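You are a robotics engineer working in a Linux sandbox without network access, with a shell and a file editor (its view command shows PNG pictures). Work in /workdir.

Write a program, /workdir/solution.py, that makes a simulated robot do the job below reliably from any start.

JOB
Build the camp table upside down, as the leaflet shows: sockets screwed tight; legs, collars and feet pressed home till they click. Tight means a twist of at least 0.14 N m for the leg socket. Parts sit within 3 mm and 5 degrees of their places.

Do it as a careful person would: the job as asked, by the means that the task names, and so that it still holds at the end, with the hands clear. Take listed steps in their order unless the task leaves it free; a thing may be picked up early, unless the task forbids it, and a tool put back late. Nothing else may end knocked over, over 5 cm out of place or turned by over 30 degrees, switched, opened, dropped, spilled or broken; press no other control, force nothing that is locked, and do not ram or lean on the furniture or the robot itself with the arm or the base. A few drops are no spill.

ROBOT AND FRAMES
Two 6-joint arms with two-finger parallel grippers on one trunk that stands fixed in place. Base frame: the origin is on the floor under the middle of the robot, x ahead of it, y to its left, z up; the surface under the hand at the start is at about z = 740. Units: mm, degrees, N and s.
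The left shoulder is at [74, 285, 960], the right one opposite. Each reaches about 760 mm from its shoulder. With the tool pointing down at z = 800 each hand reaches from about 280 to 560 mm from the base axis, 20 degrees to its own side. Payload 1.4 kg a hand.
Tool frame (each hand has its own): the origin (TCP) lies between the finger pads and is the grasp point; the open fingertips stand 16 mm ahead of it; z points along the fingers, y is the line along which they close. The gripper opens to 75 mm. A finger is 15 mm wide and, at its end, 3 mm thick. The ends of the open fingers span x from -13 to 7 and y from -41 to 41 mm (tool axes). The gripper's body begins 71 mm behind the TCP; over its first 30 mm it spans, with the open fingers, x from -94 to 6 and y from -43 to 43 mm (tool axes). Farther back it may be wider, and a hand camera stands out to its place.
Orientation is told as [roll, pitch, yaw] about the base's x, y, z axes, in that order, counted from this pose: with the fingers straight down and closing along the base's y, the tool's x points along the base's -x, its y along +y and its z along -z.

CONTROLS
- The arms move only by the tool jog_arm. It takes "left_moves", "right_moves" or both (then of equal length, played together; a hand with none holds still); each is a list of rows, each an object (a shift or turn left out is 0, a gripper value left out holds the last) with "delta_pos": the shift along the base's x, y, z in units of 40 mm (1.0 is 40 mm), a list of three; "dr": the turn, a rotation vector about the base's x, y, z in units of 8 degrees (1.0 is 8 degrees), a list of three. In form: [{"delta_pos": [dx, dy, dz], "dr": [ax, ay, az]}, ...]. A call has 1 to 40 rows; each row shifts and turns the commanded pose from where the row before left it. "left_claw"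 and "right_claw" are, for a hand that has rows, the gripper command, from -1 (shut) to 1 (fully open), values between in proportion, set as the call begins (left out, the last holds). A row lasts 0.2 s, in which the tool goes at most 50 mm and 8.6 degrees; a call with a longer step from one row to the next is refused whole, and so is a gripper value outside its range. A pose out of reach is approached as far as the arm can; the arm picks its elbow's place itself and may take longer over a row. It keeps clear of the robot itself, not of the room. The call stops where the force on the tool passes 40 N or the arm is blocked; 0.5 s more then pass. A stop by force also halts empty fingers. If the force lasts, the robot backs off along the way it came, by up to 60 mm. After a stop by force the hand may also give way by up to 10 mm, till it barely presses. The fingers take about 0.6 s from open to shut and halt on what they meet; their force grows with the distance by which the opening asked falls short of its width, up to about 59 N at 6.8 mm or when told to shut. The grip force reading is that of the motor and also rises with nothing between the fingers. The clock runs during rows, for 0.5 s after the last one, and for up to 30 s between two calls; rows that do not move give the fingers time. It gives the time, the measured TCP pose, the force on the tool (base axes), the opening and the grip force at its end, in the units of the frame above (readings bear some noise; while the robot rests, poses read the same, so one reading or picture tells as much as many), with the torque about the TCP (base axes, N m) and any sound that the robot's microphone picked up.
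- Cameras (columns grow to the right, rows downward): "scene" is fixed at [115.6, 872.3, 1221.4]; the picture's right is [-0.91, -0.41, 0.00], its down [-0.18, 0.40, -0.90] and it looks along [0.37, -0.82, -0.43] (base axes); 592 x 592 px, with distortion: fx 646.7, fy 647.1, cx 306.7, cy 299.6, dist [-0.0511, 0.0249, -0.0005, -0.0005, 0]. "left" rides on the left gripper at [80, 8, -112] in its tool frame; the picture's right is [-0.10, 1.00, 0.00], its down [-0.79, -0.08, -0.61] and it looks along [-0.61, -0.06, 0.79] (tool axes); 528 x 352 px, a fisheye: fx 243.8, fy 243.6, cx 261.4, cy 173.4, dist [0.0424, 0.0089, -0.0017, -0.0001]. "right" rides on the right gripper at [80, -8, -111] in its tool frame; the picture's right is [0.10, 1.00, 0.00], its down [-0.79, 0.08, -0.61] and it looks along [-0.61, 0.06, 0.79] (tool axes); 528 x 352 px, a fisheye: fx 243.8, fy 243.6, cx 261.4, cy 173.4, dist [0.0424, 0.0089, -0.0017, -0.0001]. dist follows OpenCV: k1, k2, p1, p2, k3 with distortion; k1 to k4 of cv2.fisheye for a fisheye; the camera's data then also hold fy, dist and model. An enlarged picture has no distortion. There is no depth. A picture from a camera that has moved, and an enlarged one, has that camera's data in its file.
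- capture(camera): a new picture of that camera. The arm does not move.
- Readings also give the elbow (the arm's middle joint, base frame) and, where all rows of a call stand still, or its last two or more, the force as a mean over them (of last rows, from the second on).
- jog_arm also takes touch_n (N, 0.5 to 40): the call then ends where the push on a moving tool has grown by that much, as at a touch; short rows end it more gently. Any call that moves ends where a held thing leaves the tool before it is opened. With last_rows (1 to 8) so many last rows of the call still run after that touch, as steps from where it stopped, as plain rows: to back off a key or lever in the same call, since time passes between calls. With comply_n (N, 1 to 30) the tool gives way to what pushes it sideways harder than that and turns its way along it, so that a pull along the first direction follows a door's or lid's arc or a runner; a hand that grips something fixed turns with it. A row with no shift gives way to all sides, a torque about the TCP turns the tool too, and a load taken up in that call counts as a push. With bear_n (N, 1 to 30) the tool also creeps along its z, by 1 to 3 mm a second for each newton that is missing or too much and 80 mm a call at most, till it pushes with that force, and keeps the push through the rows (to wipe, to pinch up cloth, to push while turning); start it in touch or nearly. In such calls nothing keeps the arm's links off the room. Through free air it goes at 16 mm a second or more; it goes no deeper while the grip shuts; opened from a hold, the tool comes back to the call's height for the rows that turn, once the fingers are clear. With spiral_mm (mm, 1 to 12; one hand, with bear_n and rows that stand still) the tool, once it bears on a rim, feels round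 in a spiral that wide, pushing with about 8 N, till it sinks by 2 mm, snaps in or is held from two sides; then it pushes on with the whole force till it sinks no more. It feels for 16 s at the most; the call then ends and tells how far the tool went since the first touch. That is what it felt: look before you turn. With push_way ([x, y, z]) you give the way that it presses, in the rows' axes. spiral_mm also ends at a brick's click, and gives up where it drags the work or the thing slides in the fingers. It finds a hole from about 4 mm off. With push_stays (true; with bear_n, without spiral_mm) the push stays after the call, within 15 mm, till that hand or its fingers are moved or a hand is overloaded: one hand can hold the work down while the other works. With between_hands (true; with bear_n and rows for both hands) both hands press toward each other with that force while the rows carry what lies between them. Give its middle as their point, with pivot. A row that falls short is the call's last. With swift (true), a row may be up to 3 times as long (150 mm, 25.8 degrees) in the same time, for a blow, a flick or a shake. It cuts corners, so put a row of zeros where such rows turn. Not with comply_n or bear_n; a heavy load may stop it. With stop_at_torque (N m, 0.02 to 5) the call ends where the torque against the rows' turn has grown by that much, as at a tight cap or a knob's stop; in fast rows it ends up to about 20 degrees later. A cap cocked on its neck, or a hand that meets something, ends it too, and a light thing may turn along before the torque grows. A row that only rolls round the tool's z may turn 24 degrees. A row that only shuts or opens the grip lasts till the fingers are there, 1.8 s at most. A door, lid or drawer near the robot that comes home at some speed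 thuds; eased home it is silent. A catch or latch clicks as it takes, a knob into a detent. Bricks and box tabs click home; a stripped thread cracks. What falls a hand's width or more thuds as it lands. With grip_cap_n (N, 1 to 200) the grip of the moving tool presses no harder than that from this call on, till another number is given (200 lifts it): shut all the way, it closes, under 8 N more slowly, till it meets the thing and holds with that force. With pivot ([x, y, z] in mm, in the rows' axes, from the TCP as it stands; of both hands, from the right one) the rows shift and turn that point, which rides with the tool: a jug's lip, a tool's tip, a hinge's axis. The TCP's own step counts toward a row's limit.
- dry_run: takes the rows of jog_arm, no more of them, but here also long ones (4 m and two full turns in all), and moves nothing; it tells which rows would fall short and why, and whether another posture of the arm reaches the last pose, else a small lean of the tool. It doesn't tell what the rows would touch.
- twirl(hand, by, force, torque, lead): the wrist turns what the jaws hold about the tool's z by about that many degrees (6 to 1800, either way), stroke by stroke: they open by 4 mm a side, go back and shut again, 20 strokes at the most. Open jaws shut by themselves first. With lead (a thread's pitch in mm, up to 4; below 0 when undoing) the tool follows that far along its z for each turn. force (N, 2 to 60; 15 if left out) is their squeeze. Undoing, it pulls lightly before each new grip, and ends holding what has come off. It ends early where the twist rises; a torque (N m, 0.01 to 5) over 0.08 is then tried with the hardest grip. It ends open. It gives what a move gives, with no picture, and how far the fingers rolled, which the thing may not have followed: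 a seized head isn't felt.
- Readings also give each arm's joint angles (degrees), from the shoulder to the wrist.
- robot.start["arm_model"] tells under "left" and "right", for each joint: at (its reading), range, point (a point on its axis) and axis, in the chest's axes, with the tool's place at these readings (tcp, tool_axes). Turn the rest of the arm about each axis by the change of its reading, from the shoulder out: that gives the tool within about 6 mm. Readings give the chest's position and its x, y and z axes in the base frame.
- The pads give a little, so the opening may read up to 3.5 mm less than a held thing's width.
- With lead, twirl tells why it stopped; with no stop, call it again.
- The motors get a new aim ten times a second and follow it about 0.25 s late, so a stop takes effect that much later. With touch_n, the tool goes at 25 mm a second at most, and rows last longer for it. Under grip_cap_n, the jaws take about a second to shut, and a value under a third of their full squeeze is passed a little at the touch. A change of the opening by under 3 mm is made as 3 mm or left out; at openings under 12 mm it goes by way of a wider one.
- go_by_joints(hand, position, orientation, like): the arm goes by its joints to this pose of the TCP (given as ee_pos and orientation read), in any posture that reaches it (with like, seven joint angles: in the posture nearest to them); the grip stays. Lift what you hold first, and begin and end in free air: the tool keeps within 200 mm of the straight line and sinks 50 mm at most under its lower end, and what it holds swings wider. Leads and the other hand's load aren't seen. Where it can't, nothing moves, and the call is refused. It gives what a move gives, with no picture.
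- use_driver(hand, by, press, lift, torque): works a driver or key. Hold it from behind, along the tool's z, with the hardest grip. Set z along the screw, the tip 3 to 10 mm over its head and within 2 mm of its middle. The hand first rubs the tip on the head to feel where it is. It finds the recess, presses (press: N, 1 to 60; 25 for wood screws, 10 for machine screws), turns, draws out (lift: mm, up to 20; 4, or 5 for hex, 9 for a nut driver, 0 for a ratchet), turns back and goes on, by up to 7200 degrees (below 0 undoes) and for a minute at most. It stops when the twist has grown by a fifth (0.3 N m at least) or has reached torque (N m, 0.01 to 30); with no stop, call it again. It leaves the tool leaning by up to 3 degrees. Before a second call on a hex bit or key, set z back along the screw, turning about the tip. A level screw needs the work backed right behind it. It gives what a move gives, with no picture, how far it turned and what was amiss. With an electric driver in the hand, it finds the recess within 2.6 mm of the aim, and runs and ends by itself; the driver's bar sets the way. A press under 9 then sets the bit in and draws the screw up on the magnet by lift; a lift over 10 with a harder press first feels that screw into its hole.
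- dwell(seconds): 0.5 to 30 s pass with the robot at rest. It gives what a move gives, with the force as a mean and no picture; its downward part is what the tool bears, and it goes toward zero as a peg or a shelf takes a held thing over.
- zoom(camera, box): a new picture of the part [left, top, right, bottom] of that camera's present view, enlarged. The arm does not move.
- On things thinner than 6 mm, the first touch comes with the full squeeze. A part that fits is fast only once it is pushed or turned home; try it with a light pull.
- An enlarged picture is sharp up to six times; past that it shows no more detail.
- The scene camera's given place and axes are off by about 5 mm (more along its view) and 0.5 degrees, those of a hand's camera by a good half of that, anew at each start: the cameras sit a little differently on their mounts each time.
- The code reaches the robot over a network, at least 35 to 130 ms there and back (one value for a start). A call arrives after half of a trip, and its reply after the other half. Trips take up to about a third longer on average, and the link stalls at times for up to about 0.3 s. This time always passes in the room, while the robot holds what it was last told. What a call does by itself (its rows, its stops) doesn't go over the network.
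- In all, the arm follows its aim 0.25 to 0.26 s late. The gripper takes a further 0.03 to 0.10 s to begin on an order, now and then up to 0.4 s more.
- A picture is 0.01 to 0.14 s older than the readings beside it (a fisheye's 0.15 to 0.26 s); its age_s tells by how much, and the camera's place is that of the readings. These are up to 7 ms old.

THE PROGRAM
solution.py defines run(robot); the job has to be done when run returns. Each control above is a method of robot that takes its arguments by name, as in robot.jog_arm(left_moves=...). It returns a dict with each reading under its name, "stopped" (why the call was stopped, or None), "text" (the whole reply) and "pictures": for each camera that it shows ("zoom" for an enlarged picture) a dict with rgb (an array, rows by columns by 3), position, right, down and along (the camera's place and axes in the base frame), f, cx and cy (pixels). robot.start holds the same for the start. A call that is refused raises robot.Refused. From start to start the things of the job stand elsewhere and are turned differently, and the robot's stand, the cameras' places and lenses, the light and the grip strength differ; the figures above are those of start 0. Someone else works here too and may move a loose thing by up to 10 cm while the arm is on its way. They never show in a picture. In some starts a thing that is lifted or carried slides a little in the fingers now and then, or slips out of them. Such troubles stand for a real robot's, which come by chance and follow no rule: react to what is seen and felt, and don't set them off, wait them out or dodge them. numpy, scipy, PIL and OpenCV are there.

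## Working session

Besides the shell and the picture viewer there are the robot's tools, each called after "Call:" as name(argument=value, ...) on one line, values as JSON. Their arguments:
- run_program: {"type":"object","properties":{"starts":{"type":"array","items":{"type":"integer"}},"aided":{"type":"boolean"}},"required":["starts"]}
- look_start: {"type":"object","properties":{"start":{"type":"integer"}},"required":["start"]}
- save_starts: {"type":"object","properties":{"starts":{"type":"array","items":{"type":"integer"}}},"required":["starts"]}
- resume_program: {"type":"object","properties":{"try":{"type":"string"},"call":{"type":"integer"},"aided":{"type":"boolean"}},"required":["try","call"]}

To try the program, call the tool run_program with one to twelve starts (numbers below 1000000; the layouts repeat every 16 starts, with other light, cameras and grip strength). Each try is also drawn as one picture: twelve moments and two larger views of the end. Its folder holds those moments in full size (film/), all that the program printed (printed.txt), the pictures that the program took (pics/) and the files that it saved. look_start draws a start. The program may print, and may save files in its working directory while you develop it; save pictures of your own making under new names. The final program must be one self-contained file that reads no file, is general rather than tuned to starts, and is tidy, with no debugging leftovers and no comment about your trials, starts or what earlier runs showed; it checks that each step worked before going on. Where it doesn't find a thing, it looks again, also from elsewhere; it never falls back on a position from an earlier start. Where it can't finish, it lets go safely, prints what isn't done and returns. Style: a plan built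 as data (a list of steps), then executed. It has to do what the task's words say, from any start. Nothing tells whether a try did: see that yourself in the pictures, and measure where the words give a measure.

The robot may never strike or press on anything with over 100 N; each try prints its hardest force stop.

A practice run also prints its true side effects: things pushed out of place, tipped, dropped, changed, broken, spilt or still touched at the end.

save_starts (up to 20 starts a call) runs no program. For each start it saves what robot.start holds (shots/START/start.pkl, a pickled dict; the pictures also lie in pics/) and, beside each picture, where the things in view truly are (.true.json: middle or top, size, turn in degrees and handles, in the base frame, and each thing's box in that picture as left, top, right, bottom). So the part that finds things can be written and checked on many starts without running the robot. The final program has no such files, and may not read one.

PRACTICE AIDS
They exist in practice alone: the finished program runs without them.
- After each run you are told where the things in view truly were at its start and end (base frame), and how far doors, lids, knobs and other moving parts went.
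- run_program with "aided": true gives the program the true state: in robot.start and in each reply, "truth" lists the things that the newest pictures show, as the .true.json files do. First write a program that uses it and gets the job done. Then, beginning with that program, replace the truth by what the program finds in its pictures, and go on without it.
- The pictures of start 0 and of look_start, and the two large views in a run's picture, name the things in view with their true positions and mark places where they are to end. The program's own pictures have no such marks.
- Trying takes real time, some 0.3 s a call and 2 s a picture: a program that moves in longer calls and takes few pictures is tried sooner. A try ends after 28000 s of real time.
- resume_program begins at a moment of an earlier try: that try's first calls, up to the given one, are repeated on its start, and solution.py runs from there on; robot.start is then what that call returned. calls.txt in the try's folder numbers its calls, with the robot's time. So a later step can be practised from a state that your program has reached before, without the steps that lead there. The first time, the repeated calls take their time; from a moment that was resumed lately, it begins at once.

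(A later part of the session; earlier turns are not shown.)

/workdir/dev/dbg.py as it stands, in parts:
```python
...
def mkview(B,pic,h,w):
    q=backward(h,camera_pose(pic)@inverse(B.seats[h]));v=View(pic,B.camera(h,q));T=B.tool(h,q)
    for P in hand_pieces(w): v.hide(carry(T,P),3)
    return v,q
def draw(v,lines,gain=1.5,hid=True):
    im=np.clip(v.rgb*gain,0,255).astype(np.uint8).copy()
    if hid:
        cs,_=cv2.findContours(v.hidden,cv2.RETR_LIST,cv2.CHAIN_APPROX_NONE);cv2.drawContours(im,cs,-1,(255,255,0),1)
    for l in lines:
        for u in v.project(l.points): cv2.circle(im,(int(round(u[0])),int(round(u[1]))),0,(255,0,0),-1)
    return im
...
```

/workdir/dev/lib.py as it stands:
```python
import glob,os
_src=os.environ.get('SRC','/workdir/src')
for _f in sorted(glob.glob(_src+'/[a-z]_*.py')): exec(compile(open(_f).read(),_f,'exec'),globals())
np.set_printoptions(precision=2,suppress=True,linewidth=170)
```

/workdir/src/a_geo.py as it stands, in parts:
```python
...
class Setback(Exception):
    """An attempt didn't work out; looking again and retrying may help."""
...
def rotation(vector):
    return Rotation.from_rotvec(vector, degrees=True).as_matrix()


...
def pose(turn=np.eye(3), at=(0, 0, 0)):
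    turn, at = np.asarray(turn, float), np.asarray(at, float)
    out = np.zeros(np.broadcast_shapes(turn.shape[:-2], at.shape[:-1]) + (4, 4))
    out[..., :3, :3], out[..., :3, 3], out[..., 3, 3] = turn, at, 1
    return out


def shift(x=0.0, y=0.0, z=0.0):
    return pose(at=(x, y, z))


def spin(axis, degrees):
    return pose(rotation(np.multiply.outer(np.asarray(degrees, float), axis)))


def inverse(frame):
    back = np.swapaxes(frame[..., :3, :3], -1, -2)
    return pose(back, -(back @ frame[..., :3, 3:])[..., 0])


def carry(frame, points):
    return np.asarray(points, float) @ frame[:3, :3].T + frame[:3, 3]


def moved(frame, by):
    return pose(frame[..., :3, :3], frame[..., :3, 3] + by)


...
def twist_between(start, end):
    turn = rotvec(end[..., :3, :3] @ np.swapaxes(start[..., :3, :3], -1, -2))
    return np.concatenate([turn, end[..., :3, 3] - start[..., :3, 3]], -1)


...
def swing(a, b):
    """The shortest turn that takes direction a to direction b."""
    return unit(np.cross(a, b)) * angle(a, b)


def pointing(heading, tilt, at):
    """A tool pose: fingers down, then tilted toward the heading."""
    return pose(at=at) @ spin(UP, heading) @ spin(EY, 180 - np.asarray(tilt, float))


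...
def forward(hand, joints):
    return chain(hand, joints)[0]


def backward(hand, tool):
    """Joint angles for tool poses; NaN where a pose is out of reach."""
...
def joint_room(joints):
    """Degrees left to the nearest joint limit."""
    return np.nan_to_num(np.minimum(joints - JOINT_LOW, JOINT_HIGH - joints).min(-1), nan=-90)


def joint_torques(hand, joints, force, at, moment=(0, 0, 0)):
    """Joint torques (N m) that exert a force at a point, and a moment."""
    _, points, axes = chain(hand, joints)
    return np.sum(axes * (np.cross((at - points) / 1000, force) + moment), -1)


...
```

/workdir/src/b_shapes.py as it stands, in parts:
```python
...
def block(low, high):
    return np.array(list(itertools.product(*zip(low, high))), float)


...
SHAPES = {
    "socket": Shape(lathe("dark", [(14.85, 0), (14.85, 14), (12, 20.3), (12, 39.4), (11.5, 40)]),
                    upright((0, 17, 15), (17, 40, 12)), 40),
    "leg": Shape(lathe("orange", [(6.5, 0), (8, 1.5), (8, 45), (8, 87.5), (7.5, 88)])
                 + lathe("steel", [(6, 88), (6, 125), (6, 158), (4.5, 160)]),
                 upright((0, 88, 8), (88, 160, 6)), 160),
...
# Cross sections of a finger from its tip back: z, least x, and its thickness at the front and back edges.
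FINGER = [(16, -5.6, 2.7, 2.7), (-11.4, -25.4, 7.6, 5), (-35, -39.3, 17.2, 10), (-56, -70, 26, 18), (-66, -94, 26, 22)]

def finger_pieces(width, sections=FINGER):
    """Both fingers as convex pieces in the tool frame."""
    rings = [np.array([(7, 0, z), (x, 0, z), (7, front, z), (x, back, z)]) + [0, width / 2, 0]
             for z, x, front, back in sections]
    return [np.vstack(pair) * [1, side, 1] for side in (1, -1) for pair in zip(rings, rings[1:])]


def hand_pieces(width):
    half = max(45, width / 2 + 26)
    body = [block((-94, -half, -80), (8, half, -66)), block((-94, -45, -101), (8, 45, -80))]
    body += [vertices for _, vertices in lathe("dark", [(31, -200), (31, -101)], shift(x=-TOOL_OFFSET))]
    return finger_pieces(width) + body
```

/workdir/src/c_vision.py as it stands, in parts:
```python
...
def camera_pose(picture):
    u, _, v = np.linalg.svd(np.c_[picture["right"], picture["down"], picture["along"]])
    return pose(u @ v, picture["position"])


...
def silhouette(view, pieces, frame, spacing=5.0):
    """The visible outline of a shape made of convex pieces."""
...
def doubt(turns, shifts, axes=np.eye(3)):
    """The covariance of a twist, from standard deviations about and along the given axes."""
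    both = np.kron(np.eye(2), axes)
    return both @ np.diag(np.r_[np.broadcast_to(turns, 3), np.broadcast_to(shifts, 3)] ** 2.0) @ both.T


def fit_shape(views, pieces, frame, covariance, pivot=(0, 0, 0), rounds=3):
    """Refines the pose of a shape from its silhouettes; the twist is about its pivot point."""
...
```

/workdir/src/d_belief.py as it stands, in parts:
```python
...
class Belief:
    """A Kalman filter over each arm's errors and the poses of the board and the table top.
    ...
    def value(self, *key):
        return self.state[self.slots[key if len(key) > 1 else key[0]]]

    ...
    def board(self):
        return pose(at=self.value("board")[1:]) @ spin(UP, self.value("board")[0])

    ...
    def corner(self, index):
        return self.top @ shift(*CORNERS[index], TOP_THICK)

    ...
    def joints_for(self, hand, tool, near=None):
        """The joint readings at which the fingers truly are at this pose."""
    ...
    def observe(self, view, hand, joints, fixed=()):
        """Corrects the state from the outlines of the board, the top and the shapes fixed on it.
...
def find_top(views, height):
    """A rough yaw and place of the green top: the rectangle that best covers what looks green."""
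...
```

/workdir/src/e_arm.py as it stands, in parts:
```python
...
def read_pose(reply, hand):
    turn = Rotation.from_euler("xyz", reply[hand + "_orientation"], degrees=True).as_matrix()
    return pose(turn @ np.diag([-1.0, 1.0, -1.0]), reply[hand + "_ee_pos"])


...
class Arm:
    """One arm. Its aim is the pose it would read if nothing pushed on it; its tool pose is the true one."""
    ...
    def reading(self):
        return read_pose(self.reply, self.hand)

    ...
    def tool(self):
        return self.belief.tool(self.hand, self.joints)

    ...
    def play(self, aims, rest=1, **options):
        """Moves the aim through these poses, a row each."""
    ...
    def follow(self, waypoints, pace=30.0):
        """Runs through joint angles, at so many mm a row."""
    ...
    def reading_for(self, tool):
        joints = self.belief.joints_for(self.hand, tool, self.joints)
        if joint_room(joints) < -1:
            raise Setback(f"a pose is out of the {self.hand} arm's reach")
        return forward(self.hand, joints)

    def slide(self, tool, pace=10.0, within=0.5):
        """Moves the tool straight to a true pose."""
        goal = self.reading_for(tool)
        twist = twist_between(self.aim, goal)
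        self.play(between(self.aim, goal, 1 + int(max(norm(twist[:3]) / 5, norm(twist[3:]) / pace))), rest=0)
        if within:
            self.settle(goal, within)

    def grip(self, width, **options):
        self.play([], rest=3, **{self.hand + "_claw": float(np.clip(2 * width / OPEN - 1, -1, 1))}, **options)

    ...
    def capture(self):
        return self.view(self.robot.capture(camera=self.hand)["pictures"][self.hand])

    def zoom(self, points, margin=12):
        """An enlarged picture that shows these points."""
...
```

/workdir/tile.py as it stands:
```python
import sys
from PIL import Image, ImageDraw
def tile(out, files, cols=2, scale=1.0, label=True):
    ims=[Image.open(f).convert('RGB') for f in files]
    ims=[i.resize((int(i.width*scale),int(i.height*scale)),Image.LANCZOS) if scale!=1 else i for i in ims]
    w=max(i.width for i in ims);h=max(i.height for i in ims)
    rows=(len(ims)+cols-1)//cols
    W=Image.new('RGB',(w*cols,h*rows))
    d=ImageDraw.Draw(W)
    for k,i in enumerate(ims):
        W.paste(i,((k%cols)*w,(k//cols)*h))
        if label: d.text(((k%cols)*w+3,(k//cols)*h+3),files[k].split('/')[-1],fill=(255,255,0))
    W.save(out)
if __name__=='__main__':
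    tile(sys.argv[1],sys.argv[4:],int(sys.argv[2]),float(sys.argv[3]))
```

View /workdir/pics/t.png

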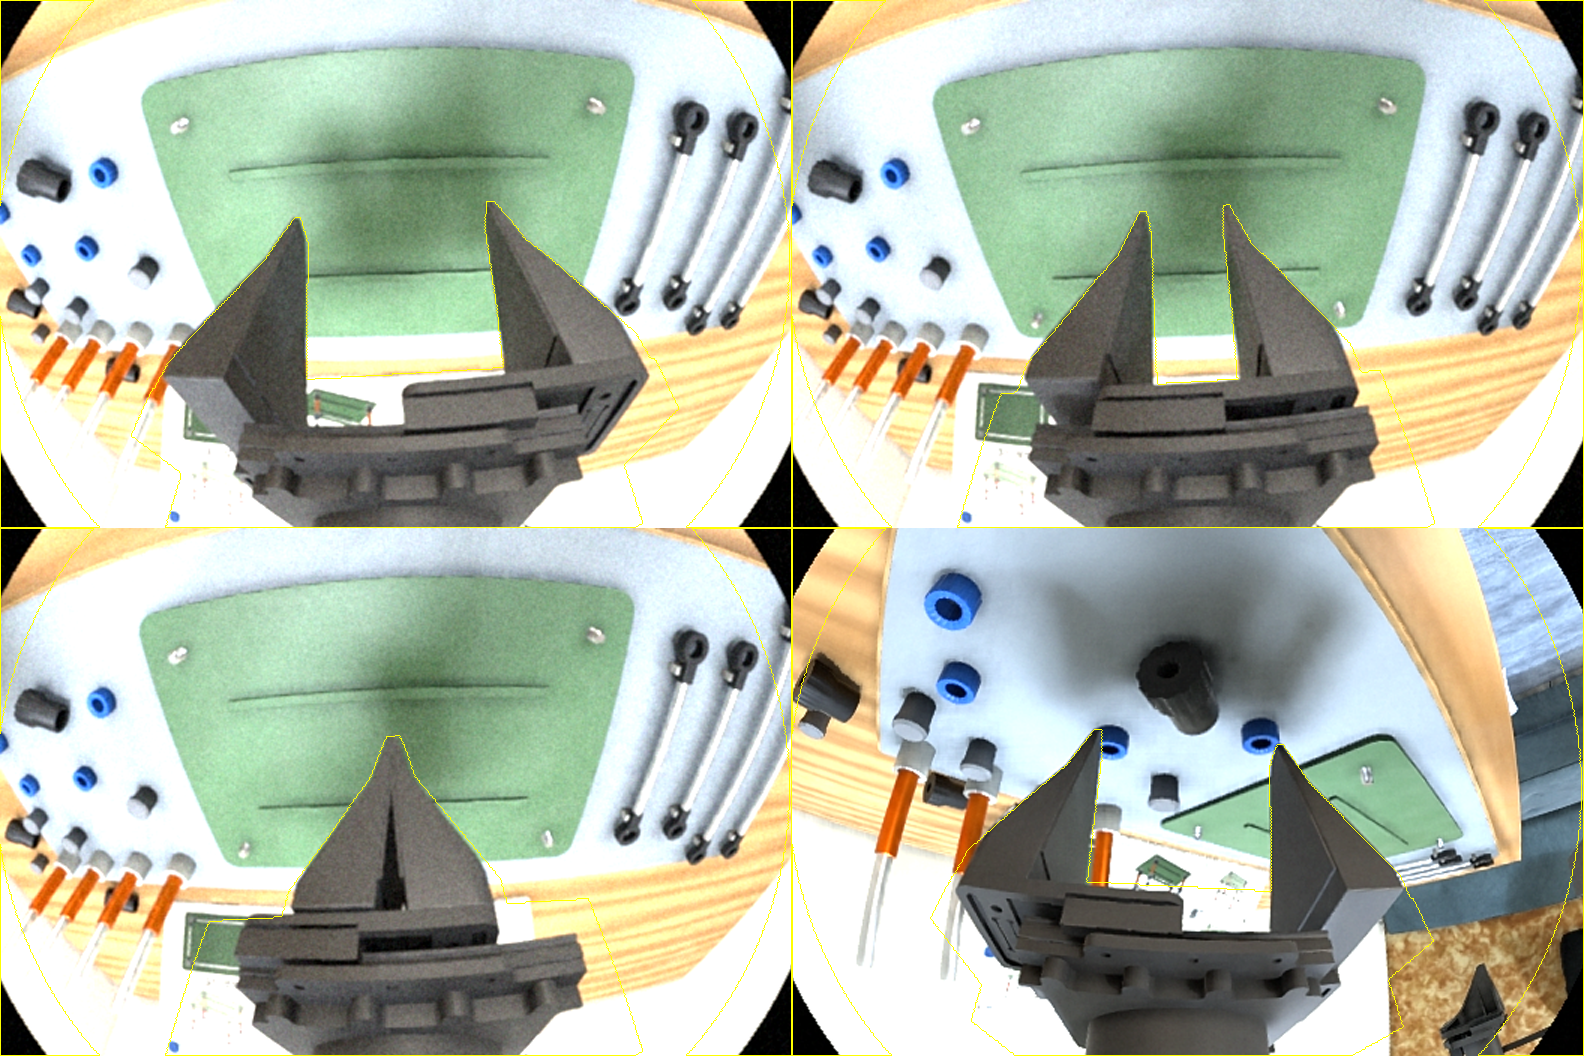

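View /workdir/pics/t2.png

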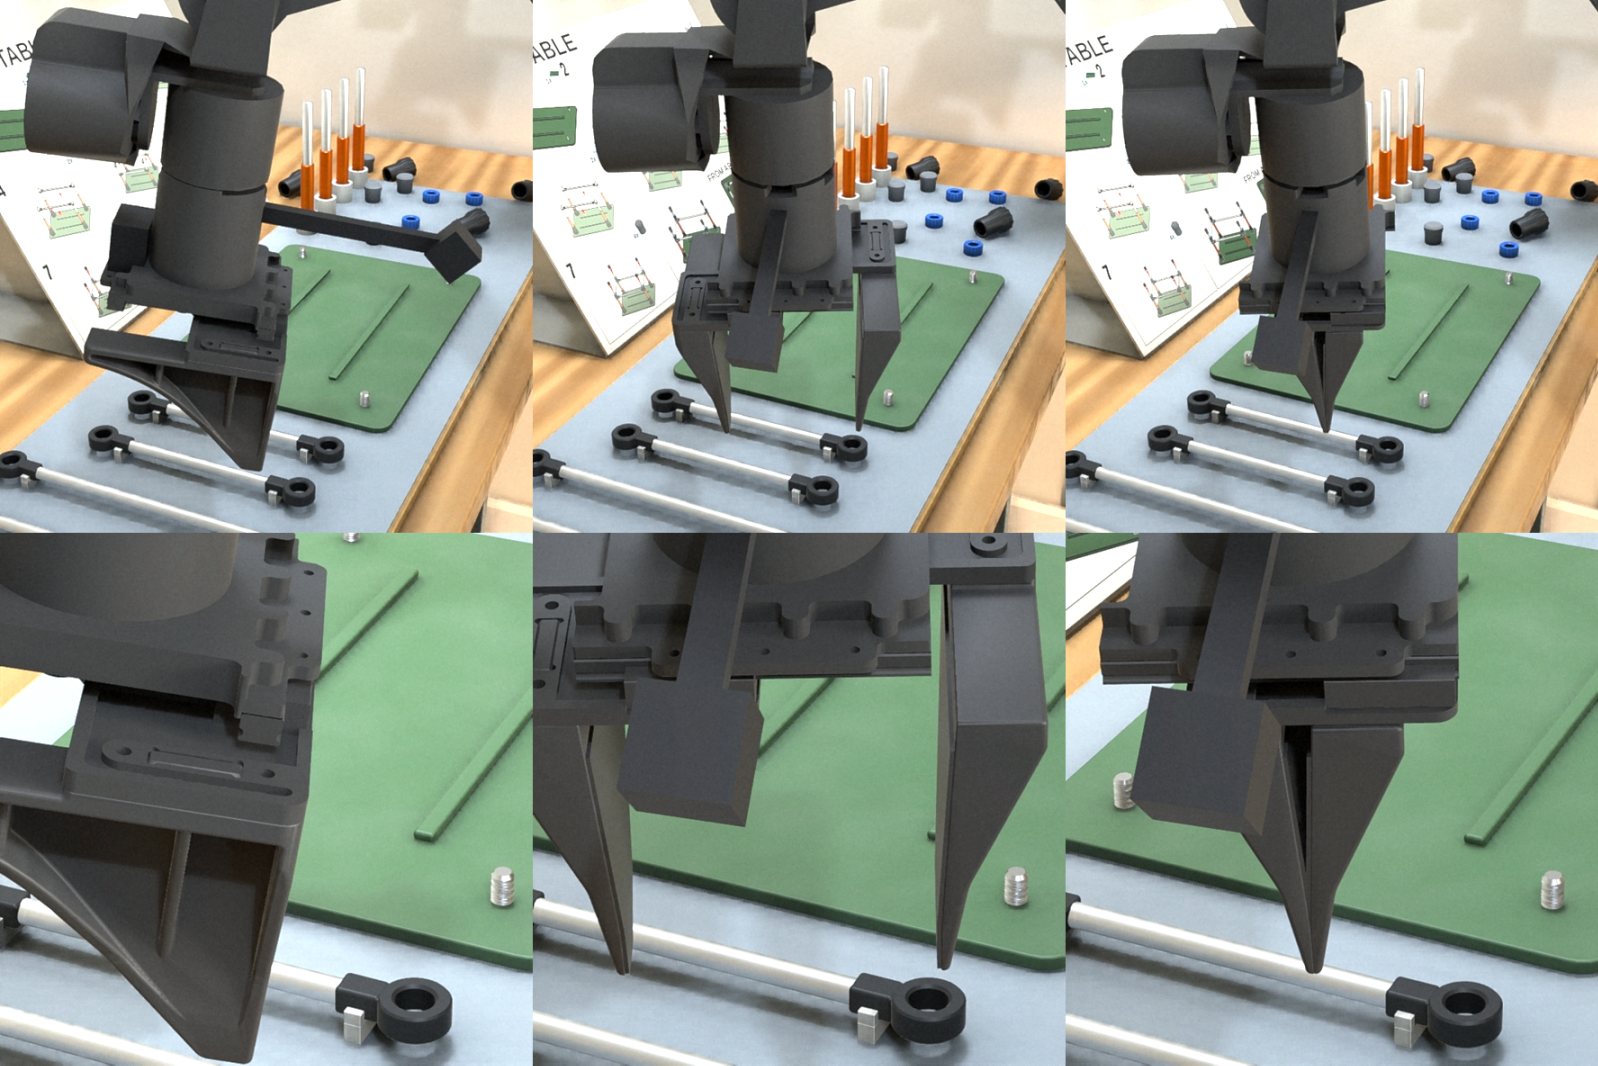

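```bash
cd /workdir; python - <<'E'
s=open('src/b_shapes.py').read()
s=s.replace("(-56, -70, 26, 18), (-66, -94, 26, 22)]","(-53, -68, 25, 18), (-63, -94, 26, 22)]")
s=s.replace("block((-94, -half, -80), (8, half, -66)), block((-94, -45, -101), (8, 45, -80))","block((-94, -half, -74), (7, half, -63)), block((-94, -43, -101), (7, 43, -74))")
open('src/b_shapes.py','w').write(s)
s=open('src/e_arm.py').read()
s+='''
    def find_fingers(self):
        """Measures how the camera sits against the open fingers."""
        tips = finger_pieces(self.width, FINGER[:3])
        view = self.zoom(carry(self.tool, [(7, side * self.width / 2, z) for side in (-1, 1) for z in (16, -20)]))
        view.frame, view.hidden[:] = self.belief.seats[self.hand], 0
        fit = fit_shape([view], [("dark", vertices) for vertices in tips], np.eye(4), doubt(0.1, 3))
        if fit.quality < 0.6:
            raise Setback(f"the {self.hand} fingers don't stand out in the picture")
        self.belief.eyes[self.hand] = inverse(fit.frame) @ view.frame
'''
open('src/e_arm.py','w').write(s)
E
cat > dev/xp.py <<'E'
from dbg import *
import sys
class X:
    def __init__(s,robot,hands=HANDS):
        sys.stdout=open('out.txt','w',buffering=1);s.robot=robot;d=robot.start;s.n=0
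        seats={h:inverse(read_pose(d,h))@camera_pose(d['pictures'][h]) for h in HANDS}
        B=Belief(seats,np.zeros(4));vs=[mkview(B,d['pictures'][h],h,75)[0] for h in HANDS]
        s.B=B=Belief(seats,find_top(vs,751.));s.A={h:Arm(robot,h,B) for h in HANDS}
        for h in HANDS: B.observe(s.A[h].view(d['pictures'][h]),h,s.A[h].joints)
        s.park('left')
        for h in hands:
            a=s.A[h]
            for k,(off,dh) in enumerate((((-60,-40*SIDE[h],230),0),((-90,-150*SIDE[h],200),35*SIDE[h]),((-100,0,180),-35*SIDE[h]))):
                s.go(h,s.aimed(h,B.top[:3,3]+off,dh));s.look(h)
                if k==0: a.find_fingers()
            s.park(h)
    def restore(robot,f):
        s=X.__new__(X);sys.stdout=open('out.txt','w',buffering=1);s.robot=robot;s.n=0
        s.B,s.keep=pickle.load(open(f,'rb'));s.A={h:Arm(robot,h,s.B) for h in HANDS};return s
    def save(s,name,keep=None): pickle.dump((s.B,keep),open(name,'wb'));print('SAVED',name,'clock',max(a.reply['clock'] for a in s.A.values()))
    def head(s,h,c): dv=c-MOUNT[h];return math.degrees(math.atan2(dv[1],dv[0]))
    def aimed(s,h,c,dh=0,t0=0): return next(T for t in range(t0,80,3) for T in [pointing(s.head(h,c)+dh,t,c)] if joint_room(backward(h,T))>8)
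    def go(s,h,T): s.A[h].follow([s.B.joints_for(h,T)])
    def park(s,h): s.go(h,pointing(0,15,MOUNT[h]+[260,(60 if h=='left' else 40),90]))
    def look(s,h,fixed=()):
        a=s.A[h];v=a.capture();m=s.B.observe(v,h,a.joints,fixed);print('look',h,round(m,2),s.B.value('board'),s.B.value('top'));return v
    def fit(s,h,kind,F,cov,piv=(0,0,0),pts=None,tag=''):
        a=s.A[h];P=SHAPES[kind].pieces;v=a.zoom(carry(F,np.vstack([p for _,p in P])[::7] if pts is None else pts),14)
        f=fit_shape([v],P,F,cov,piv);s.n+=1;Image.fromarray(draw(v,[silhouette(v,P,f.frame)],1.5)).save(f'z{s.n:02d}_{kind}{tag}.png')
        print('fit',kind,tag,f.frame[:3,3],f.frame[:3,2],round(f.quality,2),'moved',twist_between(F,f.frame));return f.frame
    def say(s,h,tag=''):
        r=s.A[h].reply;extra=[l for l in r['text'].split('\n') if not l.startswith(('left_','right_','chest','clock')) and 'joints allow' not in l]
        print(tag,r['clock'],s.A[h].tool[:3,3],'lag',twist_between(s.A[h].reading,s.A[h].aim),'F',r[h+'_force'],'M',r[h+'_moment'],'w',r[h+'_grip_width'],r[h+'_finger_force'],*extra)
    def push(s,h,T,F,at=None,M=(0,0,0)):
        q=s.B.joints_for(h,T,s.A[h].joints);at=forward(h,q)[:3,3]+(0 if at is None else at-T[:3,3])
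        return forward(h,q+np.degrees(joint_torques(h,q,np.array(F,float),at,M)/JOINT_STIFFNESS))
E
cat > solution.py <<'E'
import sys
sys.path.insert(0,'/workdir/dev')
from xp import *
def steps(x):
    h='right';a=x.A[h];x.go(h,pointing(20,30,[480,-100,900]));q0=a.joints;a.aim=a.reading
    for j,st in ((0,.05),(1,.05),(2,.05),(3,.12),(4,.12),(5,.12)):
        q=backward(h,a.aim);out=[];qs=a.joints
        for d in [1]*8+[-1]*12:
            q[j]+=d*st;a.play([forward(h,q)],rest=0);out.append((a.joints-qs))
        print(j,np.array(out)[:,j],'others',np.ptp(np.array(out),axis=0))
    out=[]
    for k in range(8): a.play([],rest=1);out.append(a.reading[:3,3])
    print(np.array(out))
def run(robot):
    x=X(robot,['right']);B=x.B;h='right';a=x.A[h]
    if B.top[0,3]<460: return steps(x)
    F=B.board@shift(482-485,-231-50,0);hd=x.head(h,F[:3,3]);tilt=15
    G=lambda F:pointing(hd,tilt,F[:3,3]+[0,0,32])@shift(z=-6)
    x.go(h,G(F)@shift(z=-70));a.grip(44);a.slide(G(F)@shift(z=-45));x.look(h)
    F=x.fit(h,'socket',F,doubt(.01,[4,4,.5]));a.slide(G(F));x.say(h,'at');a.grip(0);x.say(h,'shut')
    held=inverse(a.tool)@F;a.slide(moved(a.tool,60*UP),within=0);x.say(h,'lifted')
    held=inverse(a.tool)@x.fit(h,'socket',a.tool@held,doubt(2,1.5),(0,0,20),tag='held');print(held)
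    def tool_at(P,head):
        R=pose(rotation(swing(held[:3,:3].T@[0,0,0]+UP,UP)));T=P@inverse(held);cur=math.degrees(math.atan2(T[1,1],T[0,1]))-90
        return P@spin(UP,head-cur)@inverse(held)
    C=B.corner(2);hd=x.head(h,C[:3,3])+40
    x.go(h,tool_at(C@shift(z=70),hd));a.slide(tool_at(C@shift(z=25),hd));x.look(h)
    held=inverse(a.tool)@x.fit(h,'socket',a.tool@held,doubt(1,1),(0,0,20),tag='held2')
    a.slide(tool_at(B.corner(2)@shift(z=15),hd));x.say(h,'hover');x.save('hover.pkl',(held,hd))
    C=B.corner(2)
    for z in (12,9,6,3,0,-3,-6):
        a.play([a.reading_for(tool_at(C@shift(z=z),hd))],rest=0);x.say(h,f'z{z} {carry(inverse(C)@a.tool,held[:3,3])}')
    x.look(h)
    z=carry(inverse(C)@a.tool,held[:3,3])[2]
    for stroke in range(12):
        for k in range(1,5):
            a.play([x.push(h,tool_at(C@shift(z=z),hd-20*k+d),(0,0,-4)) for d in (15,10,5,0)],rest=0);x.say(h,f's{stroke}.{k} {carry(inverse(C)@a.tool,held[:3,3])}')
        z=carry(inverse(C)@a.tool,held[:3,3])[2]
        a.play([a.reading],rest=0);a.grip(36);a.play([a.reading_for(tool_at(C@shift(z=z),hd-80+8*k)) for k in range(1,11)],rest=0)
        x.look(h);C=B.corner(2);S=x.fit(h,'socket',C@shift(z=z),doubt(.5,[.5,.5,2]));z=S[2,3]-C[2,3];print('height',z)
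        a.slide(tool_at(C@shift(z=z),hd));a.grip(0)
    a.grip(44);a.slide(a.tool@shift(z=-60));x.look(h)
E
```

```text
(no output)
```

Call:
run_program(starts=[0,6])

```text
start 0: the program ran to its end; ended at 123 s after 139 calls; force stops 0; side effects: none; picture: runs/009_start0/film.png
truly, at the start (base frame, mm): long brace middle [435.0, 435.0, 763.0], turned 0.0 degrees; short brace middle [435.0, 319.0, 763.0], turned 0.0 degrees; long brace middle [435.0, 377.0, 763.0], turned 0.0 degrees; short brace middle [435.0, 261.0, 763.0], turned 0.0 degrees; leg socket middle [369.0, -227.0, 765.0], turned 128.0 degrees; table leg middle [550.0, -162.0, 831.0], turned -90.0 degrees; lock collar middle [374.0, -164.0, 757.0], turned 56.0 degrees; rubber foot middle [465.0, -162.0, 762.0], turned -90.0 degrees; leg socket middle [516.0, -404.0, 754.0], turned 124.0 degrees; table leg middle [550.0, -219.0, 831.0], turned -90.0 degrees; lock collar middle [440.0, -224.0, 757.0], turned 167.0 degrees; rubber foot middle [570.0, -423.0, 751.0], turned -133.0 degrees; leg socket middle [628.0, -298.0, 754.0], turned -20.0 degrees; table leg middle [550.0, -276.0, 831.0], turned -90.0 degrees; lock collar middle [443.0, -318.0, 757.0], turned 43.0 degrees; rubber foot middle [512.0, -288.0, 762.0], turned -141.0 degrees
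truly, at the end (base frame, mm): long brace middle [435.0, 435.0, 763.0], turned 0.0 degrees; short brace middle [435.0, 319.0, 763.0], turned 0.0 degrees; long brace middle [435.0, 377.0, 763.0], turned 0.0 degrees; short brace middle [435.0, 261.0, 763.0], turned 0.0 degrees; leg socket middle [369.0, -227.0, 765.0], turned 128.0 degrees; table leg middle [550.0, -162.0, 831.0], turned -90.0 degrees; lock collar middle [374.0, -164.0, 757.0], turned 56.0 degrees; rubber foot middle [465.0, -162.0, 762.0], turned -90.0 degrees; leg socket middle [516.0, -404.0, 754.0], turned 124.0 degrees; table leg middle [550.0, -219.0, 831.0], turned -90.0 degrees; lock collar middle [440.0, -224.0, 757.0], turned 167.0 degrees; rubber foot middle [570.0, -423.0, 751.0], turned -133.0 degrees; leg socket middle [628.0, -298.0, 754.0], turned -20.0 degrees; table leg middle [550.0, -276.0, 831.0], turned -90.0 degrees; lock collar middle [443.0, -318.0, 757.0], turned 43.0 degrees; rubber foot middle [512.0, -288.0, 762.0], turned -141.0 degrees

start 6: the program crashed; ended at 250 s after 209 calls; force stops 1, the hardest at 40 N; side effects: none; picture: runs/009_start6/film.png
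truly, at the start (base frame, mm): long brace middle [485.0, 435.0, 763.0], turned 0.0 degrees; short brace middle [485.0, 319.0, 763.0], turned 0.0 degrees; long brace middle [485.0, 377.0, 763.0], turned 0.0 degrees; short brace middle [485.0, 261.0, 763.0], turned 0.0 degrees; leg socket middle [482.0, -231.0, 765.0], turned 0.0 degrees; table leg middle [600.0, -162.0, 831.0], turned -90.0 degrees; lock collar middle [440.0, -148.0, 757.0], turned -150.0 degrees; rubber foot middle [486.0, -138.0, 762.0], turned 106.0 degrees; leg socket middle [540.0, -240.0, 765.0], turned -3.0 degrees; table leg middle [600.0, -219.0, 831.0], turned -90.0 degrees; lock collar middle [309.0, -235.0, 746.0], turned 7.0 degrees; rubber foot middle [307.0, 5.0, 751.0], turned -64.0 degrees; leg socket middle [301.0, -132.0, 754.0], turned 113.0 degrees; table leg middle [600.0, -276.0, 831.0], turned -90.0 degrees; lock collar middle [440.0, -276.0, 757.0], turned -90.0 degrees; rubber foot middle [513.0, -330.0, 762.0], turned 145.0 degrees
truly, at the end (base frame, mm): long brace middle [485.0, 435.0, 763.0], turned 0.0 degrees; short brace middle [485.0, 319.0, 763.0], turned 0.0 degrees; long brace middle [485.0, 377.0, 763.0], turned 0.0 degrees; short brace middle [485.0, 261.0, 763.0], turned 0.0 degrees; leg socket middle [490.0, -238.0, 765.0], turned -4.0 degrees; table leg middle [600.0, -162.0, 831.0], turned -90.0 degrees; lock collar middle [443.0, -152.0, 757.0], turned -158.0 degrees; rubber foot middle [490.0, -146.0, 762.0], turned 104.0 degrees; leg socket middle [541.0, -240.0, 765.0], turned -3.0 degrees; table leg middle [600.0, -219.0, 831.0], turned -90.0 degrees; lock collar middle [309.0, -235.0, 746.0], turned 7.0 degrees; rubber foot middle [307.0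, 5.0, 751.0], turned -64.0 degrees; leg socket middle [301.0, -132.0, 754.0], turned 113.0 degrees; table leg middle [600.0, -276.0, 831.0], turned -90.0 degrees; lock collar middle [440.0, -276.0, 757.0], turned -90.0 degrees; rubber foot middle [513.0, -330.0, 762.0], turned 145.0 degrees
Traceback (most recent call last):
  File "solution.py", line 41, in run
    a.slide(tool_at(C@shift(z=z),hd));a.grip(0)
                                      ~~~~~~^^^
  File "/workdir/src/e_arm.py", line 93, in grip
    self.play([], rest=3, **{self.hand + "_claw": float(np.clip(2 * width / OPEN - 1, -1, 1))}, **options)
    ~~~~~~~~~^^^^^^^^^^^^^^^^^^^^^^^^^^^^^^^^^^^^^^^^^^^^^^^^^^^^^^^^^^^^^^^^^^^^^^^^^^^^^^^^^^^^^^^^^^^^^
  File "/workdir/src/e_arm.py", line 55, in play
    raise Setback(f"the {self.hand} arm was stopped: {self.reply['stopped']}")
lib.Setback: the right arm was stopped: stopped in row 1 (right hand): the force on the tool passed its limit at 40 N (the readings are from after the stop); the commanded pose is now the measured one
```

```bash
cd /workdir; cat runs/009_start0/out.txt; head -50 runs/009_start6/out.txt | cut -c1-260; python tile.py pics/t.png 3 0.9 runs/009_start6/z0[1-6]*.png
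```

```text
look right 0.91 [  2.06 426.73  58.63 749.4 ] [  1.89 428.35  58.04]
look right 0.83 [  2.01 428.42  57.8  750.24] [  1.84 429.99  57.5 ]
look right 0.9 [  1.75 428.71  56.65 749.62] [  1.6  430.31  56.62]
0 [ 0.01  0.04  0.03  0.17  0.17  0.16  0.27  0.35  0.25  0.29  0.29  0.21  0.2   0.08  0.03  0.03  0.    0.   -0.17 -0.24] others [0.59 0.3  0.35 0.46 0.17 0.53]
1 [0.   0.21 0.21 0.29 0.31 0.31 0.35 0.32 0.32 0.33 0.33 0.31 0.32 0.32 0.32 0.29 0.4  0.21 0.16 0.15] others [0.32 0.4  0.55 0.6  0.16 0.11]
2 [ 0.02  0.02  0.17  0.15  0.31  0.31  0.3   0.31  0.3   0.31  0.28 -0.03 -0.05 -0.08 -0.24 -0.26 -0.57 -0.27 -0.4  -0.32] others [0.16 0.16 0.88 0.74 0.13 0.11]
3 [-0.02  0.05  0.35  0.32  0.31  0.39  0.7   0.68  0.83  1.08  1.08  0.7   0.76  0.79  0.61  0.66  0.65  0.62  0.11  0.13] others [0.32 0.17 0.71 1.11 0.24 0.16]
4 [-0.02 -0.02  0.3   0.24  0.25  0.49  1.01  0.87  1.01  0.83  0.82  0.82  0.82  0.4   0.37  0.36  0.39  0.36  0.37  0.1 ] others [0.25 0.13 0.73 0.8  1.04 0.36]
5 [-0.04  0.02  0.03  0.03  0.27  0.27  0.38  0.38  0.37  0.4   0.35  0.35  0.32 -0.01 -0.01 -0.01 -0.01 -0.25 -0.28 -0.22] others [0.24 0.13 0.32 0.19 0.36 0.69]
[[ 480.8 -112.4  900.5]
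 [ 480.7 -112.4  900.5]
 [ 480.7 -112.4  900.5]
 [ 480.7 -112.4  900.5]
 [ 480.7 -112.4  900.5]
 [ 480.7 -112.4  900.4]
 [ 480.7 -112.4  900.4]
 [ 480.7 -112.4  900.4]]
look right 0.87 [ -1.02 484.28  43.85 750.92] [ -1.12 485.87  42.1 ]
look right 0.75 [ -0.51 486.29  45.19 751.57] [ -0.6  487.87  43.42]
look right 0.86 [ -0.51 485.85  44.9  752.03] [ -0.59 487.45  43.42]
look right 0.82 [ -0.37 486.72  45.7  751.89] [ -0.46 488.27  44.19]
fit socket  [ 480.54 -231.75  752.  ] [-0.  0.  1.] 0.13 moved [-0.   -0.   -0.    0.21  4.31 -0.03]
at 36.7 [ 480.02 -232.04  790.62] lag [0. 0. 0. 0. 0. 0.] F [0.6, 0.7, 3.0] M [-0.09, 0.0, 0.01] w 43.9 0.1
shut 38.1 [ 480.25 -228.15  795.99] lag [-1.1   0.29 -0.3  -0.2  -3.9  -5.4 ] F [-1.0, 0.9, 2.6] M [-0.02, 0.0, -0.02] w 0.0 39.2
lifted 40.2 [ 472.91 -229.04  845.72] lag [-0.17 -2.09 -0.1   7.53  0.94 10.14] F [1.7, -0.4, -1.2] M [-0.06, -0.05, 0.01] w 0.0 39.3
fit socket held [ 471.31 -234.14  801.81] [0.03 0.02 1.  ] 0.04 moved [-1.4  -0.3   0.17 -0.31 -1.65  0.08]
[[-0.95 -0.15 -0.27 12.73]
 [-0.16  0.99  0.04 -5.82]
 [ 0.26  0.08 -0.96 41.96]
 [ 0.    0.    0.    1.  ]]
look right 0.83 [ -0.52 487.18  45.95 750.96] [ -0.72 488.36  45.12]
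fit socket held2 [399.08 -88.43 780.27] [0.01 0.01 1.  ] 0.1 moved [ 0.06  0.49  0.01  1.76 -0.37  0.7 ]
hover 58.5 [395.16 -81.51 813.07] lag [0. 0. 0. 0. 0. 0.] F [-1.4, 0.3, 0.3] M [0.01, -0.03, -0.03] w 0.0 39.3
SAVED hover.pkl clock 58.5
z12 [-0.24 -0.72 14.02] 59.3 [395.85 -81.91 813.27] lag [ 0.12 -0.13 -0.06  0.16  0.66 -2.03] F [-1.4, 0.4, 0.4] M [-0.01, 0.04, 0.0] w 0.0 39.3
z9 [-0.53  0.04 11.88] 60.2 [395.66 -81.11 811.15] lag [ 0.18 -0.26 -0.19  0.37 -0.13 -2.92] F [-0.6, -0.7, -0.3] M [-0.01, 0.04, -0.01] w 0.0 39.3
z6 [ 0.56  0.44 10.59] 61.0 [396.64 -80.84 809.85] lag [ 0.02 -0.1  -0.16 -0.62 -0.42 -4.62] F [0.2, -1.2, 1.1] M [0.02, -0.01, -0.03] w 0.0 38.9
z3 [1.59 1.26 8.  ] 61.9 [397.52 -80.06 807.24] lag [-0.    0.12 -0.2  -1.52 -1.22 -5.01] F [0.6, 0.4, -0.1] M [-0.01, 0.0, 0.02] w 0.0 39.7
z0 [0.83 1.47 5.29] 62.7 [396.82 -79.86 804.54] lag [-0.04  0.03 -0.23 -0.81 -1.41 -5.3 ] F [-0.8, -1.0, 0.8] M [-0.02, 0.0, -0.02] w 0.0 39.1
z-3 [1.82 1.27 1.47] 63.6 [397.81 -80.08 800.72] lag [-0.04  0.02 -0.23 -1.8  -1.2  -4.5 ] F [1.1, -0.8, 0.3] M [-0.03, 0.0, 0.01] w 0.0 39.4
z-6 [ 1.41  0.85 -1.02] 64.4 [397.4  -80.49 798.22] lag [-0.04  0.02 -0.13 -1.4  -0.79 -4.99] F [1.0, -0.2, -0.9] M [-0.04, -0.01, 0.0] w 0.0 38.7
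look right 0.8 [ -0.45 486.56  45.95 750.75] [ -0.71 487.59  45.42]
s0.1 [-10.    -7.34  -8.94] 66.1 [388.57 -85.64 790.31] lag [ 0.07 -0.24 -0.5   1.11  0.71 -1.75] F [-1.8, -1.4, 1.2] M [0.02, -0.03, -0.02] w 0.0 39.0
s0.2 [-11.16  -6.19 -10.12] 67.6 [389.22 -83.19 789.04] lag [ 0.01 -0.23 -0.62  1.81 -0.74 -0.7 ] F [1.4, 0.5, 0.0] M [0.0, 0.03, 0.03] w 0.0 39.0
s0.3 [-8.97 -5.62 -7.83] 69.0 [393.38 -82.27 791.29] lag [-0.33  0.05 -0.29 -0.51 -1.18 -3.11] F [2.4, 1.7, 0.1] M [-0.06, 0.05, 0.05] w 0.0 39.3
s0.4 [-8.91 -5.45 -7.33] 70.5 [395.45 -82.01 791.69] lag [-0.02  0.24 -0.47 -0.4  -1.42 -3.55] F [0.0, -1.2, 0.2] M [0.03, 0.0, 0.0] w 0.0 38.7
look right 0.81 [ -0.47 486.69  45.76 750.57] [ -0.75 487.7   45.28]
fit socket  [401.01 -83.54 748.79] [-0.  0.  1.] 0.01 moved [-0.01 -0.   -0.    0.    0.05  0.55]
height -6.782460239575016
s1.1 [ -8.15  -5.22 -17.37] 86.3 [389.51 -83.33 781.48] lag [ 0.05  0.04 -0.24 -0.64 -1.49  0.73] F [1.2, -0.4, -0.2] M [-0.03, 0.05, 0.05] w 0.0 39.7
s1.2 [ -9.73  -7.05 -18.95] 87.8 [389.98 -83.73 779.82] lag [ 0.14 -0.26 -0.08  0.24 -0.06  2.2 ] F [-0.3, -0.1, -0.3] M [-0.01, 0.03, 0.01] w 0.0 39.8
s1.3 [-11.26  -6.12 -18.1 ] 89.3 [390.92 -82.67 780.64] lag [-0.52 -0.68  0.06  1.22 -0.64  1.19] F [-2.5, -1.0, 0.4] M [0.07, -0.04, 0.05] w 0.0 39.8
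s1.4 [-10.18  -3.17 -16.82] 91.0 [393.98 -80.13 781.89] lag [-0.85 -0.41 -0.21  0.35 -3.23 -0.14] F [-1.2, -0.9, 0.8] M [-0.03, 0.06, 0.03] w 0.0 40.1
look right 0.37 [ -0.45 486.79  46.   750.67] [ -0.72 487.81  45.47]
fit socket  [401.31 -83.49 738.89] [ 0. -0.  1.] 0.0 moved [ 0.01  0.02 -0.    0.11 -0.03  0.04]
height -16.780984466549057
s2.1 [ -7.31  -6.11 -22.38] 106.5 [390.42 -84.14 776.57] lag [ 0.03  0.16 -0.54 -1.56 -0.62 -4.18] F [-0.4, -0.7, 0.5] M [0.03, 0.05, 0.03] w 0.0 40.6
s2.2 [ -7.01  -7.83 -22.49] 108.1 [392.73 -84.6  776.4 ] lag [-0.08 -0.07 -0.23 -2.54  0.82 -4.24] F [1.3, -0.2, 2.1] M [-0.04, 0.0, -0.01] w 0.0 39.5
s2.3 [ -8.21  -7.97 -22.29] 109.6 [393.8  -83.87 776.47] lag [ 0.22 -0.29 -0.38 -1.71  0.65 -4.46] F [-0.6, -2.1, 1.3] M [0.03, 0.02, 0.04] w 0.0 40.4
s2.4 [ -7.97  -9.43 -22.02] 111.0 [396.07 -85.64 776.7 ] lag [ 0.03 -0.11 -0.35 -1.83  2.39 -4.7 ] F [-2.0, -0.9, 0.7] M [0.04, -0.01, 0.02] w 0.0 40.3
look right 0.35 [ -0.45 486.8   46.11 750.73] [ -0.7  487.82  45.53]
fit socket  [400.82 -83.36 735.61] [-0.  0.  1.] 0.1 moved [-0.06 -0.06  0.01 -0.41  0.06  1.9 ]
height -20.118942100904633
s3.1 [ -2.99  -2.14 -22.61] 127.0 [394.36 -80.96 776.45] lag [-1.03  0.82 -0.06 -5.56 -3.93 -7.32] F [-1.8, -1.6, 2.6] M [0.02, 0.0, 0.06] w 0.0 40.3
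s3.2 [ -3.35  -3.76 -22.74] 128.5 [395.86 -81.31 776.29] lag [-1.11  0.75 -0.13 -5.74 -2.57 -7.39] F [-0.1, -1.2, 2.4] M [0.02, -0.04, 0.02] w 0.0 40.0
s3.3 [ -4.09  -5.03 -22.19] 129.9 [397.07 -81.93 776.8 ] lag [-1.09  1.02  0.17 -5.12 -1.43 -8.01] F [2.3, 1.4, 4.0] M [0.01, 0.05, 0.08] w 0.0 40.2
s3.4 [ -5.    -7.   -22.59] 131.4 [398.27 -83.73 776.32] lag [-0.66  1.03 -0.16 -4.14  0.41 -7.55] F [-1.2, -1.3, 3.0] M [0.0, 0.01, 0.03] w 0.0 40.1
```

View /workdir/pics/t.png

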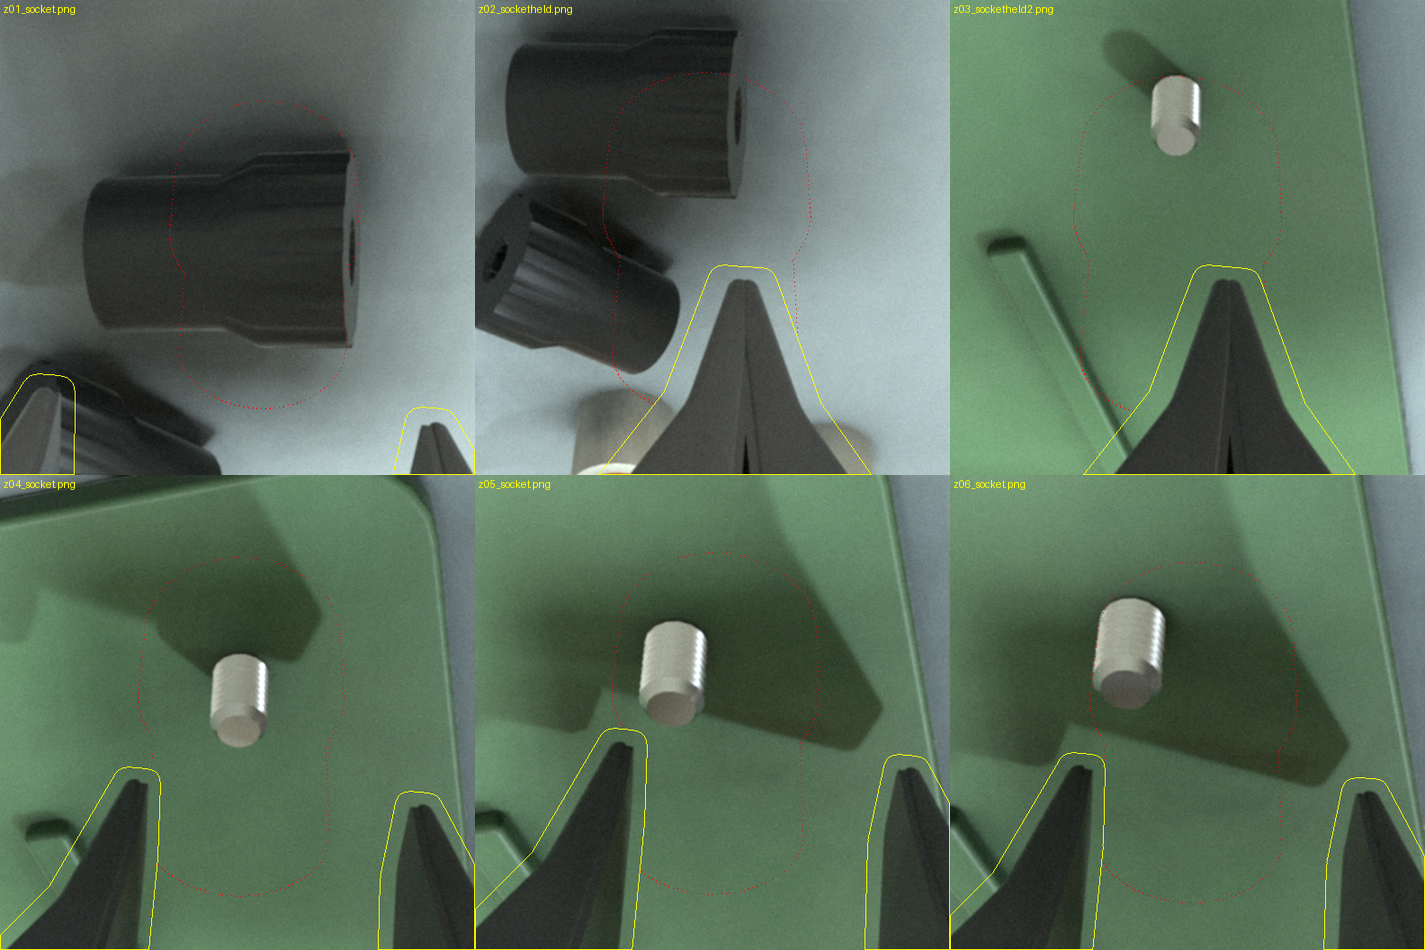

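```bash
cd /workdir; cat > solution.py <<'E'
import sys
sys.path.insert(0,'/workdir/dev')
from xp import *
def run(robot):
    x=X(robot,['right']);B=x.B;h='right';a=x.A[h]
    F=B.board@shift(482-485,-231-50,14)@spin(UP,-90)@spin(EY,96)@shift(z=-20)
    x.go(h,pointing(10,15,carry(F,(0,0,20))+[0,0,70]));x.look(h)
    F=x.fit(h,'socket',F,doubt([.3,.3,6],[4,4,.5]),(0,0,20))
    ax=F[:3,2];hd=math.degrees(math.atan2(ax[1],ax[0]));G=pointing(hd,-36,carry(F,(0,0,31)))@shift(z=-8)
    print(B.joints_for(h,G));x.go(h,moved(G,60*UP));a.grip(38);a.slide(moved(G,25*UP));x.look(h)
    a.slide(G);x.say(h,'at');a.grip(0);x.say(h,'shut');assert 20<a.width<27
    held=inverse(a.tool)@F;a.slide(moved(a.tool,80*UP),within=0);x.say(h,'lifted')
    def tool_at(P,head):
        T=P@inverse(held);cur=math.degrees(math.atan2(T[1,1],T[0,1]))-90
        return P@spin(UP,head-cur)@inverse(held)
    C=B.corner(2);hd=x.head(h,C[:3,3])+40
    x.go(h,tool_at(C@shift(z=70),hd));a.slide(tool_at(C@shift(z=25),hd));x.look(h)
    held=inverse(a.tool)@x.fit(h,'socket',a.tool@held,doubt(2,1.5),(0,0,20),tag='held');print(held)
    x.fit(h,'stud',B.corner(2),doubt(.01,[1,1,.5]))
    a.slide(tool_at(B.corner(2)@shift(z=15),hd));x.say(h,'hover');x.save('hover.pkl',(held,hd))
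    C=B.corner(2);rel=lambda:carry(inverse(C)@a.tool,held[:3,3])
    for z in (12,9,6,3,0,-3,-6):
        a.play([a.reading_for(tool_at(C@shift(z=z),hd))],rest=0);x.say(h,f'z{z} {rel()}')
    x.look(h);x.fit(h,'socket',a.tool@held,doubt(1,1),(0,0,20),tag='down')
    z=rel()[2]
    for stroke in range(14):
        for k in range(1,5):
            a.play([x.push(h,tool_at(C@shift(z=z),hd-20*k+d),(0,0,-3)) for d in (15,10,5,0)],rest=0);x.say(h,f's{stroke}.{k} {rel()}')
        a.play([a.reading],rest=0);a.grip(36);a.play([a.reading_for(tool_at(C@shift(z=z),hd-80+8*k)) for k in range(1,11)],rest=0)
        x.look(h);C=B.corner(2);S=x.fit(h,'socket',C@shift(z=z),doubt(.5,[.5,.5,2]));z=max(0,S[2,3]-C[2,3]);print('height',S[2,3]-C[2,3])
        a.slide(tool_at(C@shift(z=z),hd),within=1);a.grip(0);assert 20<a.width<27
        if abs(B.value('top')[0]-B.value('board')[0])>10: break
    a.grip(44);a.slide(a.tool@shift(z=-60));x.look(h)
E
```

```text
(no output)
```

Call:
run_program(starts=[6])

```text
start 6: the program crashed; ended at 49 s after 36 calls; force stops 0; side effects: ct socket is still touched; picture: runs/010_start6/film.png
truly, at the start (base frame, mm): long brace middle [485.0, 435.0, 763.0], turned 0.0 degrees; short brace middle [485.0, 319.0, 763.0], turned 0.0 degrees; long brace middle [485.0, 377.0, 763.0], turned 0.0 degrees; short brace middle [485.0, 261.0, 763.0], turned 0.0 degrees; leg socket middle [482.0, -231.0, 765.0], turned 0.0 degrees; table leg middle [600.0, -162.0, 831.0], turned -90.0 degrees; lock collar middle [440.0, -148.0, 757.0], turned -150.0 degrees; rubber foot middle [486.0, -138.0, 762.0], turned 106.0 degrees; leg socket middle [540.0, -240.0, 765.0], turned -3.0 degrees; table leg middle [600.0, -219.0, 831.0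], turned -90.0 degrees; lock collar middle [309.0, -235.0, 746.0], turned 7.0 degrees; rubber foot middle [307.0, 5.0, 751.0], turned -64.0 degrees; leg socket middle [301.0, -132.0, 754.0], turned 113.0 degrees; table leg middle [600.0, -276.0, 831.0], turned -90.0 degrees; lock collar middle [440.0, -276.0, 757.0], turned -90.0 degrees; rubber foot middle [513.0, -330.0, 762.0], turned 145.0 degrees
truly, at the end (base frame, mm): long brace middle [485.0, 435.0, 763.0], turned 0.0 degrees; short brace middle [485.0, 319.0, 763.0], turned 0.0 degrees; long brace middle [485.0, 377.0, 763.0], turned 0.0 degrees; short brace middle [485.0, 261.0, 763.0], turned 0.0 degrees; leg socket middle [479.0, -166.0, 765.0], turned -113.0 degrees; table leg middle [600.0, -162.0, 831.0], turned -90.0 degrees; lock collar middle [440.0, -148.0, 757.0], turned -150.0 degrees; rubber foot middle [486.0, -137.0, 762.0], turned 102.0 degrees; leg socket middle [540.0, -240.0, 765.0], turned -3.0 degrees; table leg middle [600.0, -219.0, 831.0], turned -90.0 degrees; lock collar middle [309.0, -235.0, 746.0], turned 7.0 degrees; rubber foot middle [307.0, 5.0, 751.0], turned -64.0 degrees; leg socket middle [301.0, -132.0, 754.0], turned 113.0 degrees; table leg middle [600.0, -276.0, 831.0], turned -90.0 degrees; lock collar middle [440.0, -276.0, 757.0], turned -90.0 degrees; rubber foot middle [514.0, -329.0, 762.0], turned 146.0 degrees
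Traceback (most recent call last):
  File "solution.py", line 17, in run
    x.go(h,tool_at(C@shift(z=70),hd));a.slide(tool_at(C@shift(z=25),hd));x.look(h)
    ~~~~^^^^^^^^^^^^^^^^^^^^^^^^^^^^^
  File "/workdir/dev/xp.py", line 23, in go
    def go(s,h,T): s.A[h].follow([s.B.joints_for(h,T)])
                   ~~~~~~~~~~~~~^^^^^^^^^^^^^^^^^^^^^^^
  File "/workdir/src/e_arm.py", line 75, in follow
    self.play(aims)
    ~~~~~~~~~^^^^^^
  File "/workdir/src/e_arm.py", line 55, in play
    raise Setback(f"the {self.hand} arm was stopped: {self.reply['stopped']}")
lib.Setback: the right arm was stopped: stopped in row 12 (right hand): the held thing left the tool; the commanded pose is now the measured one
```

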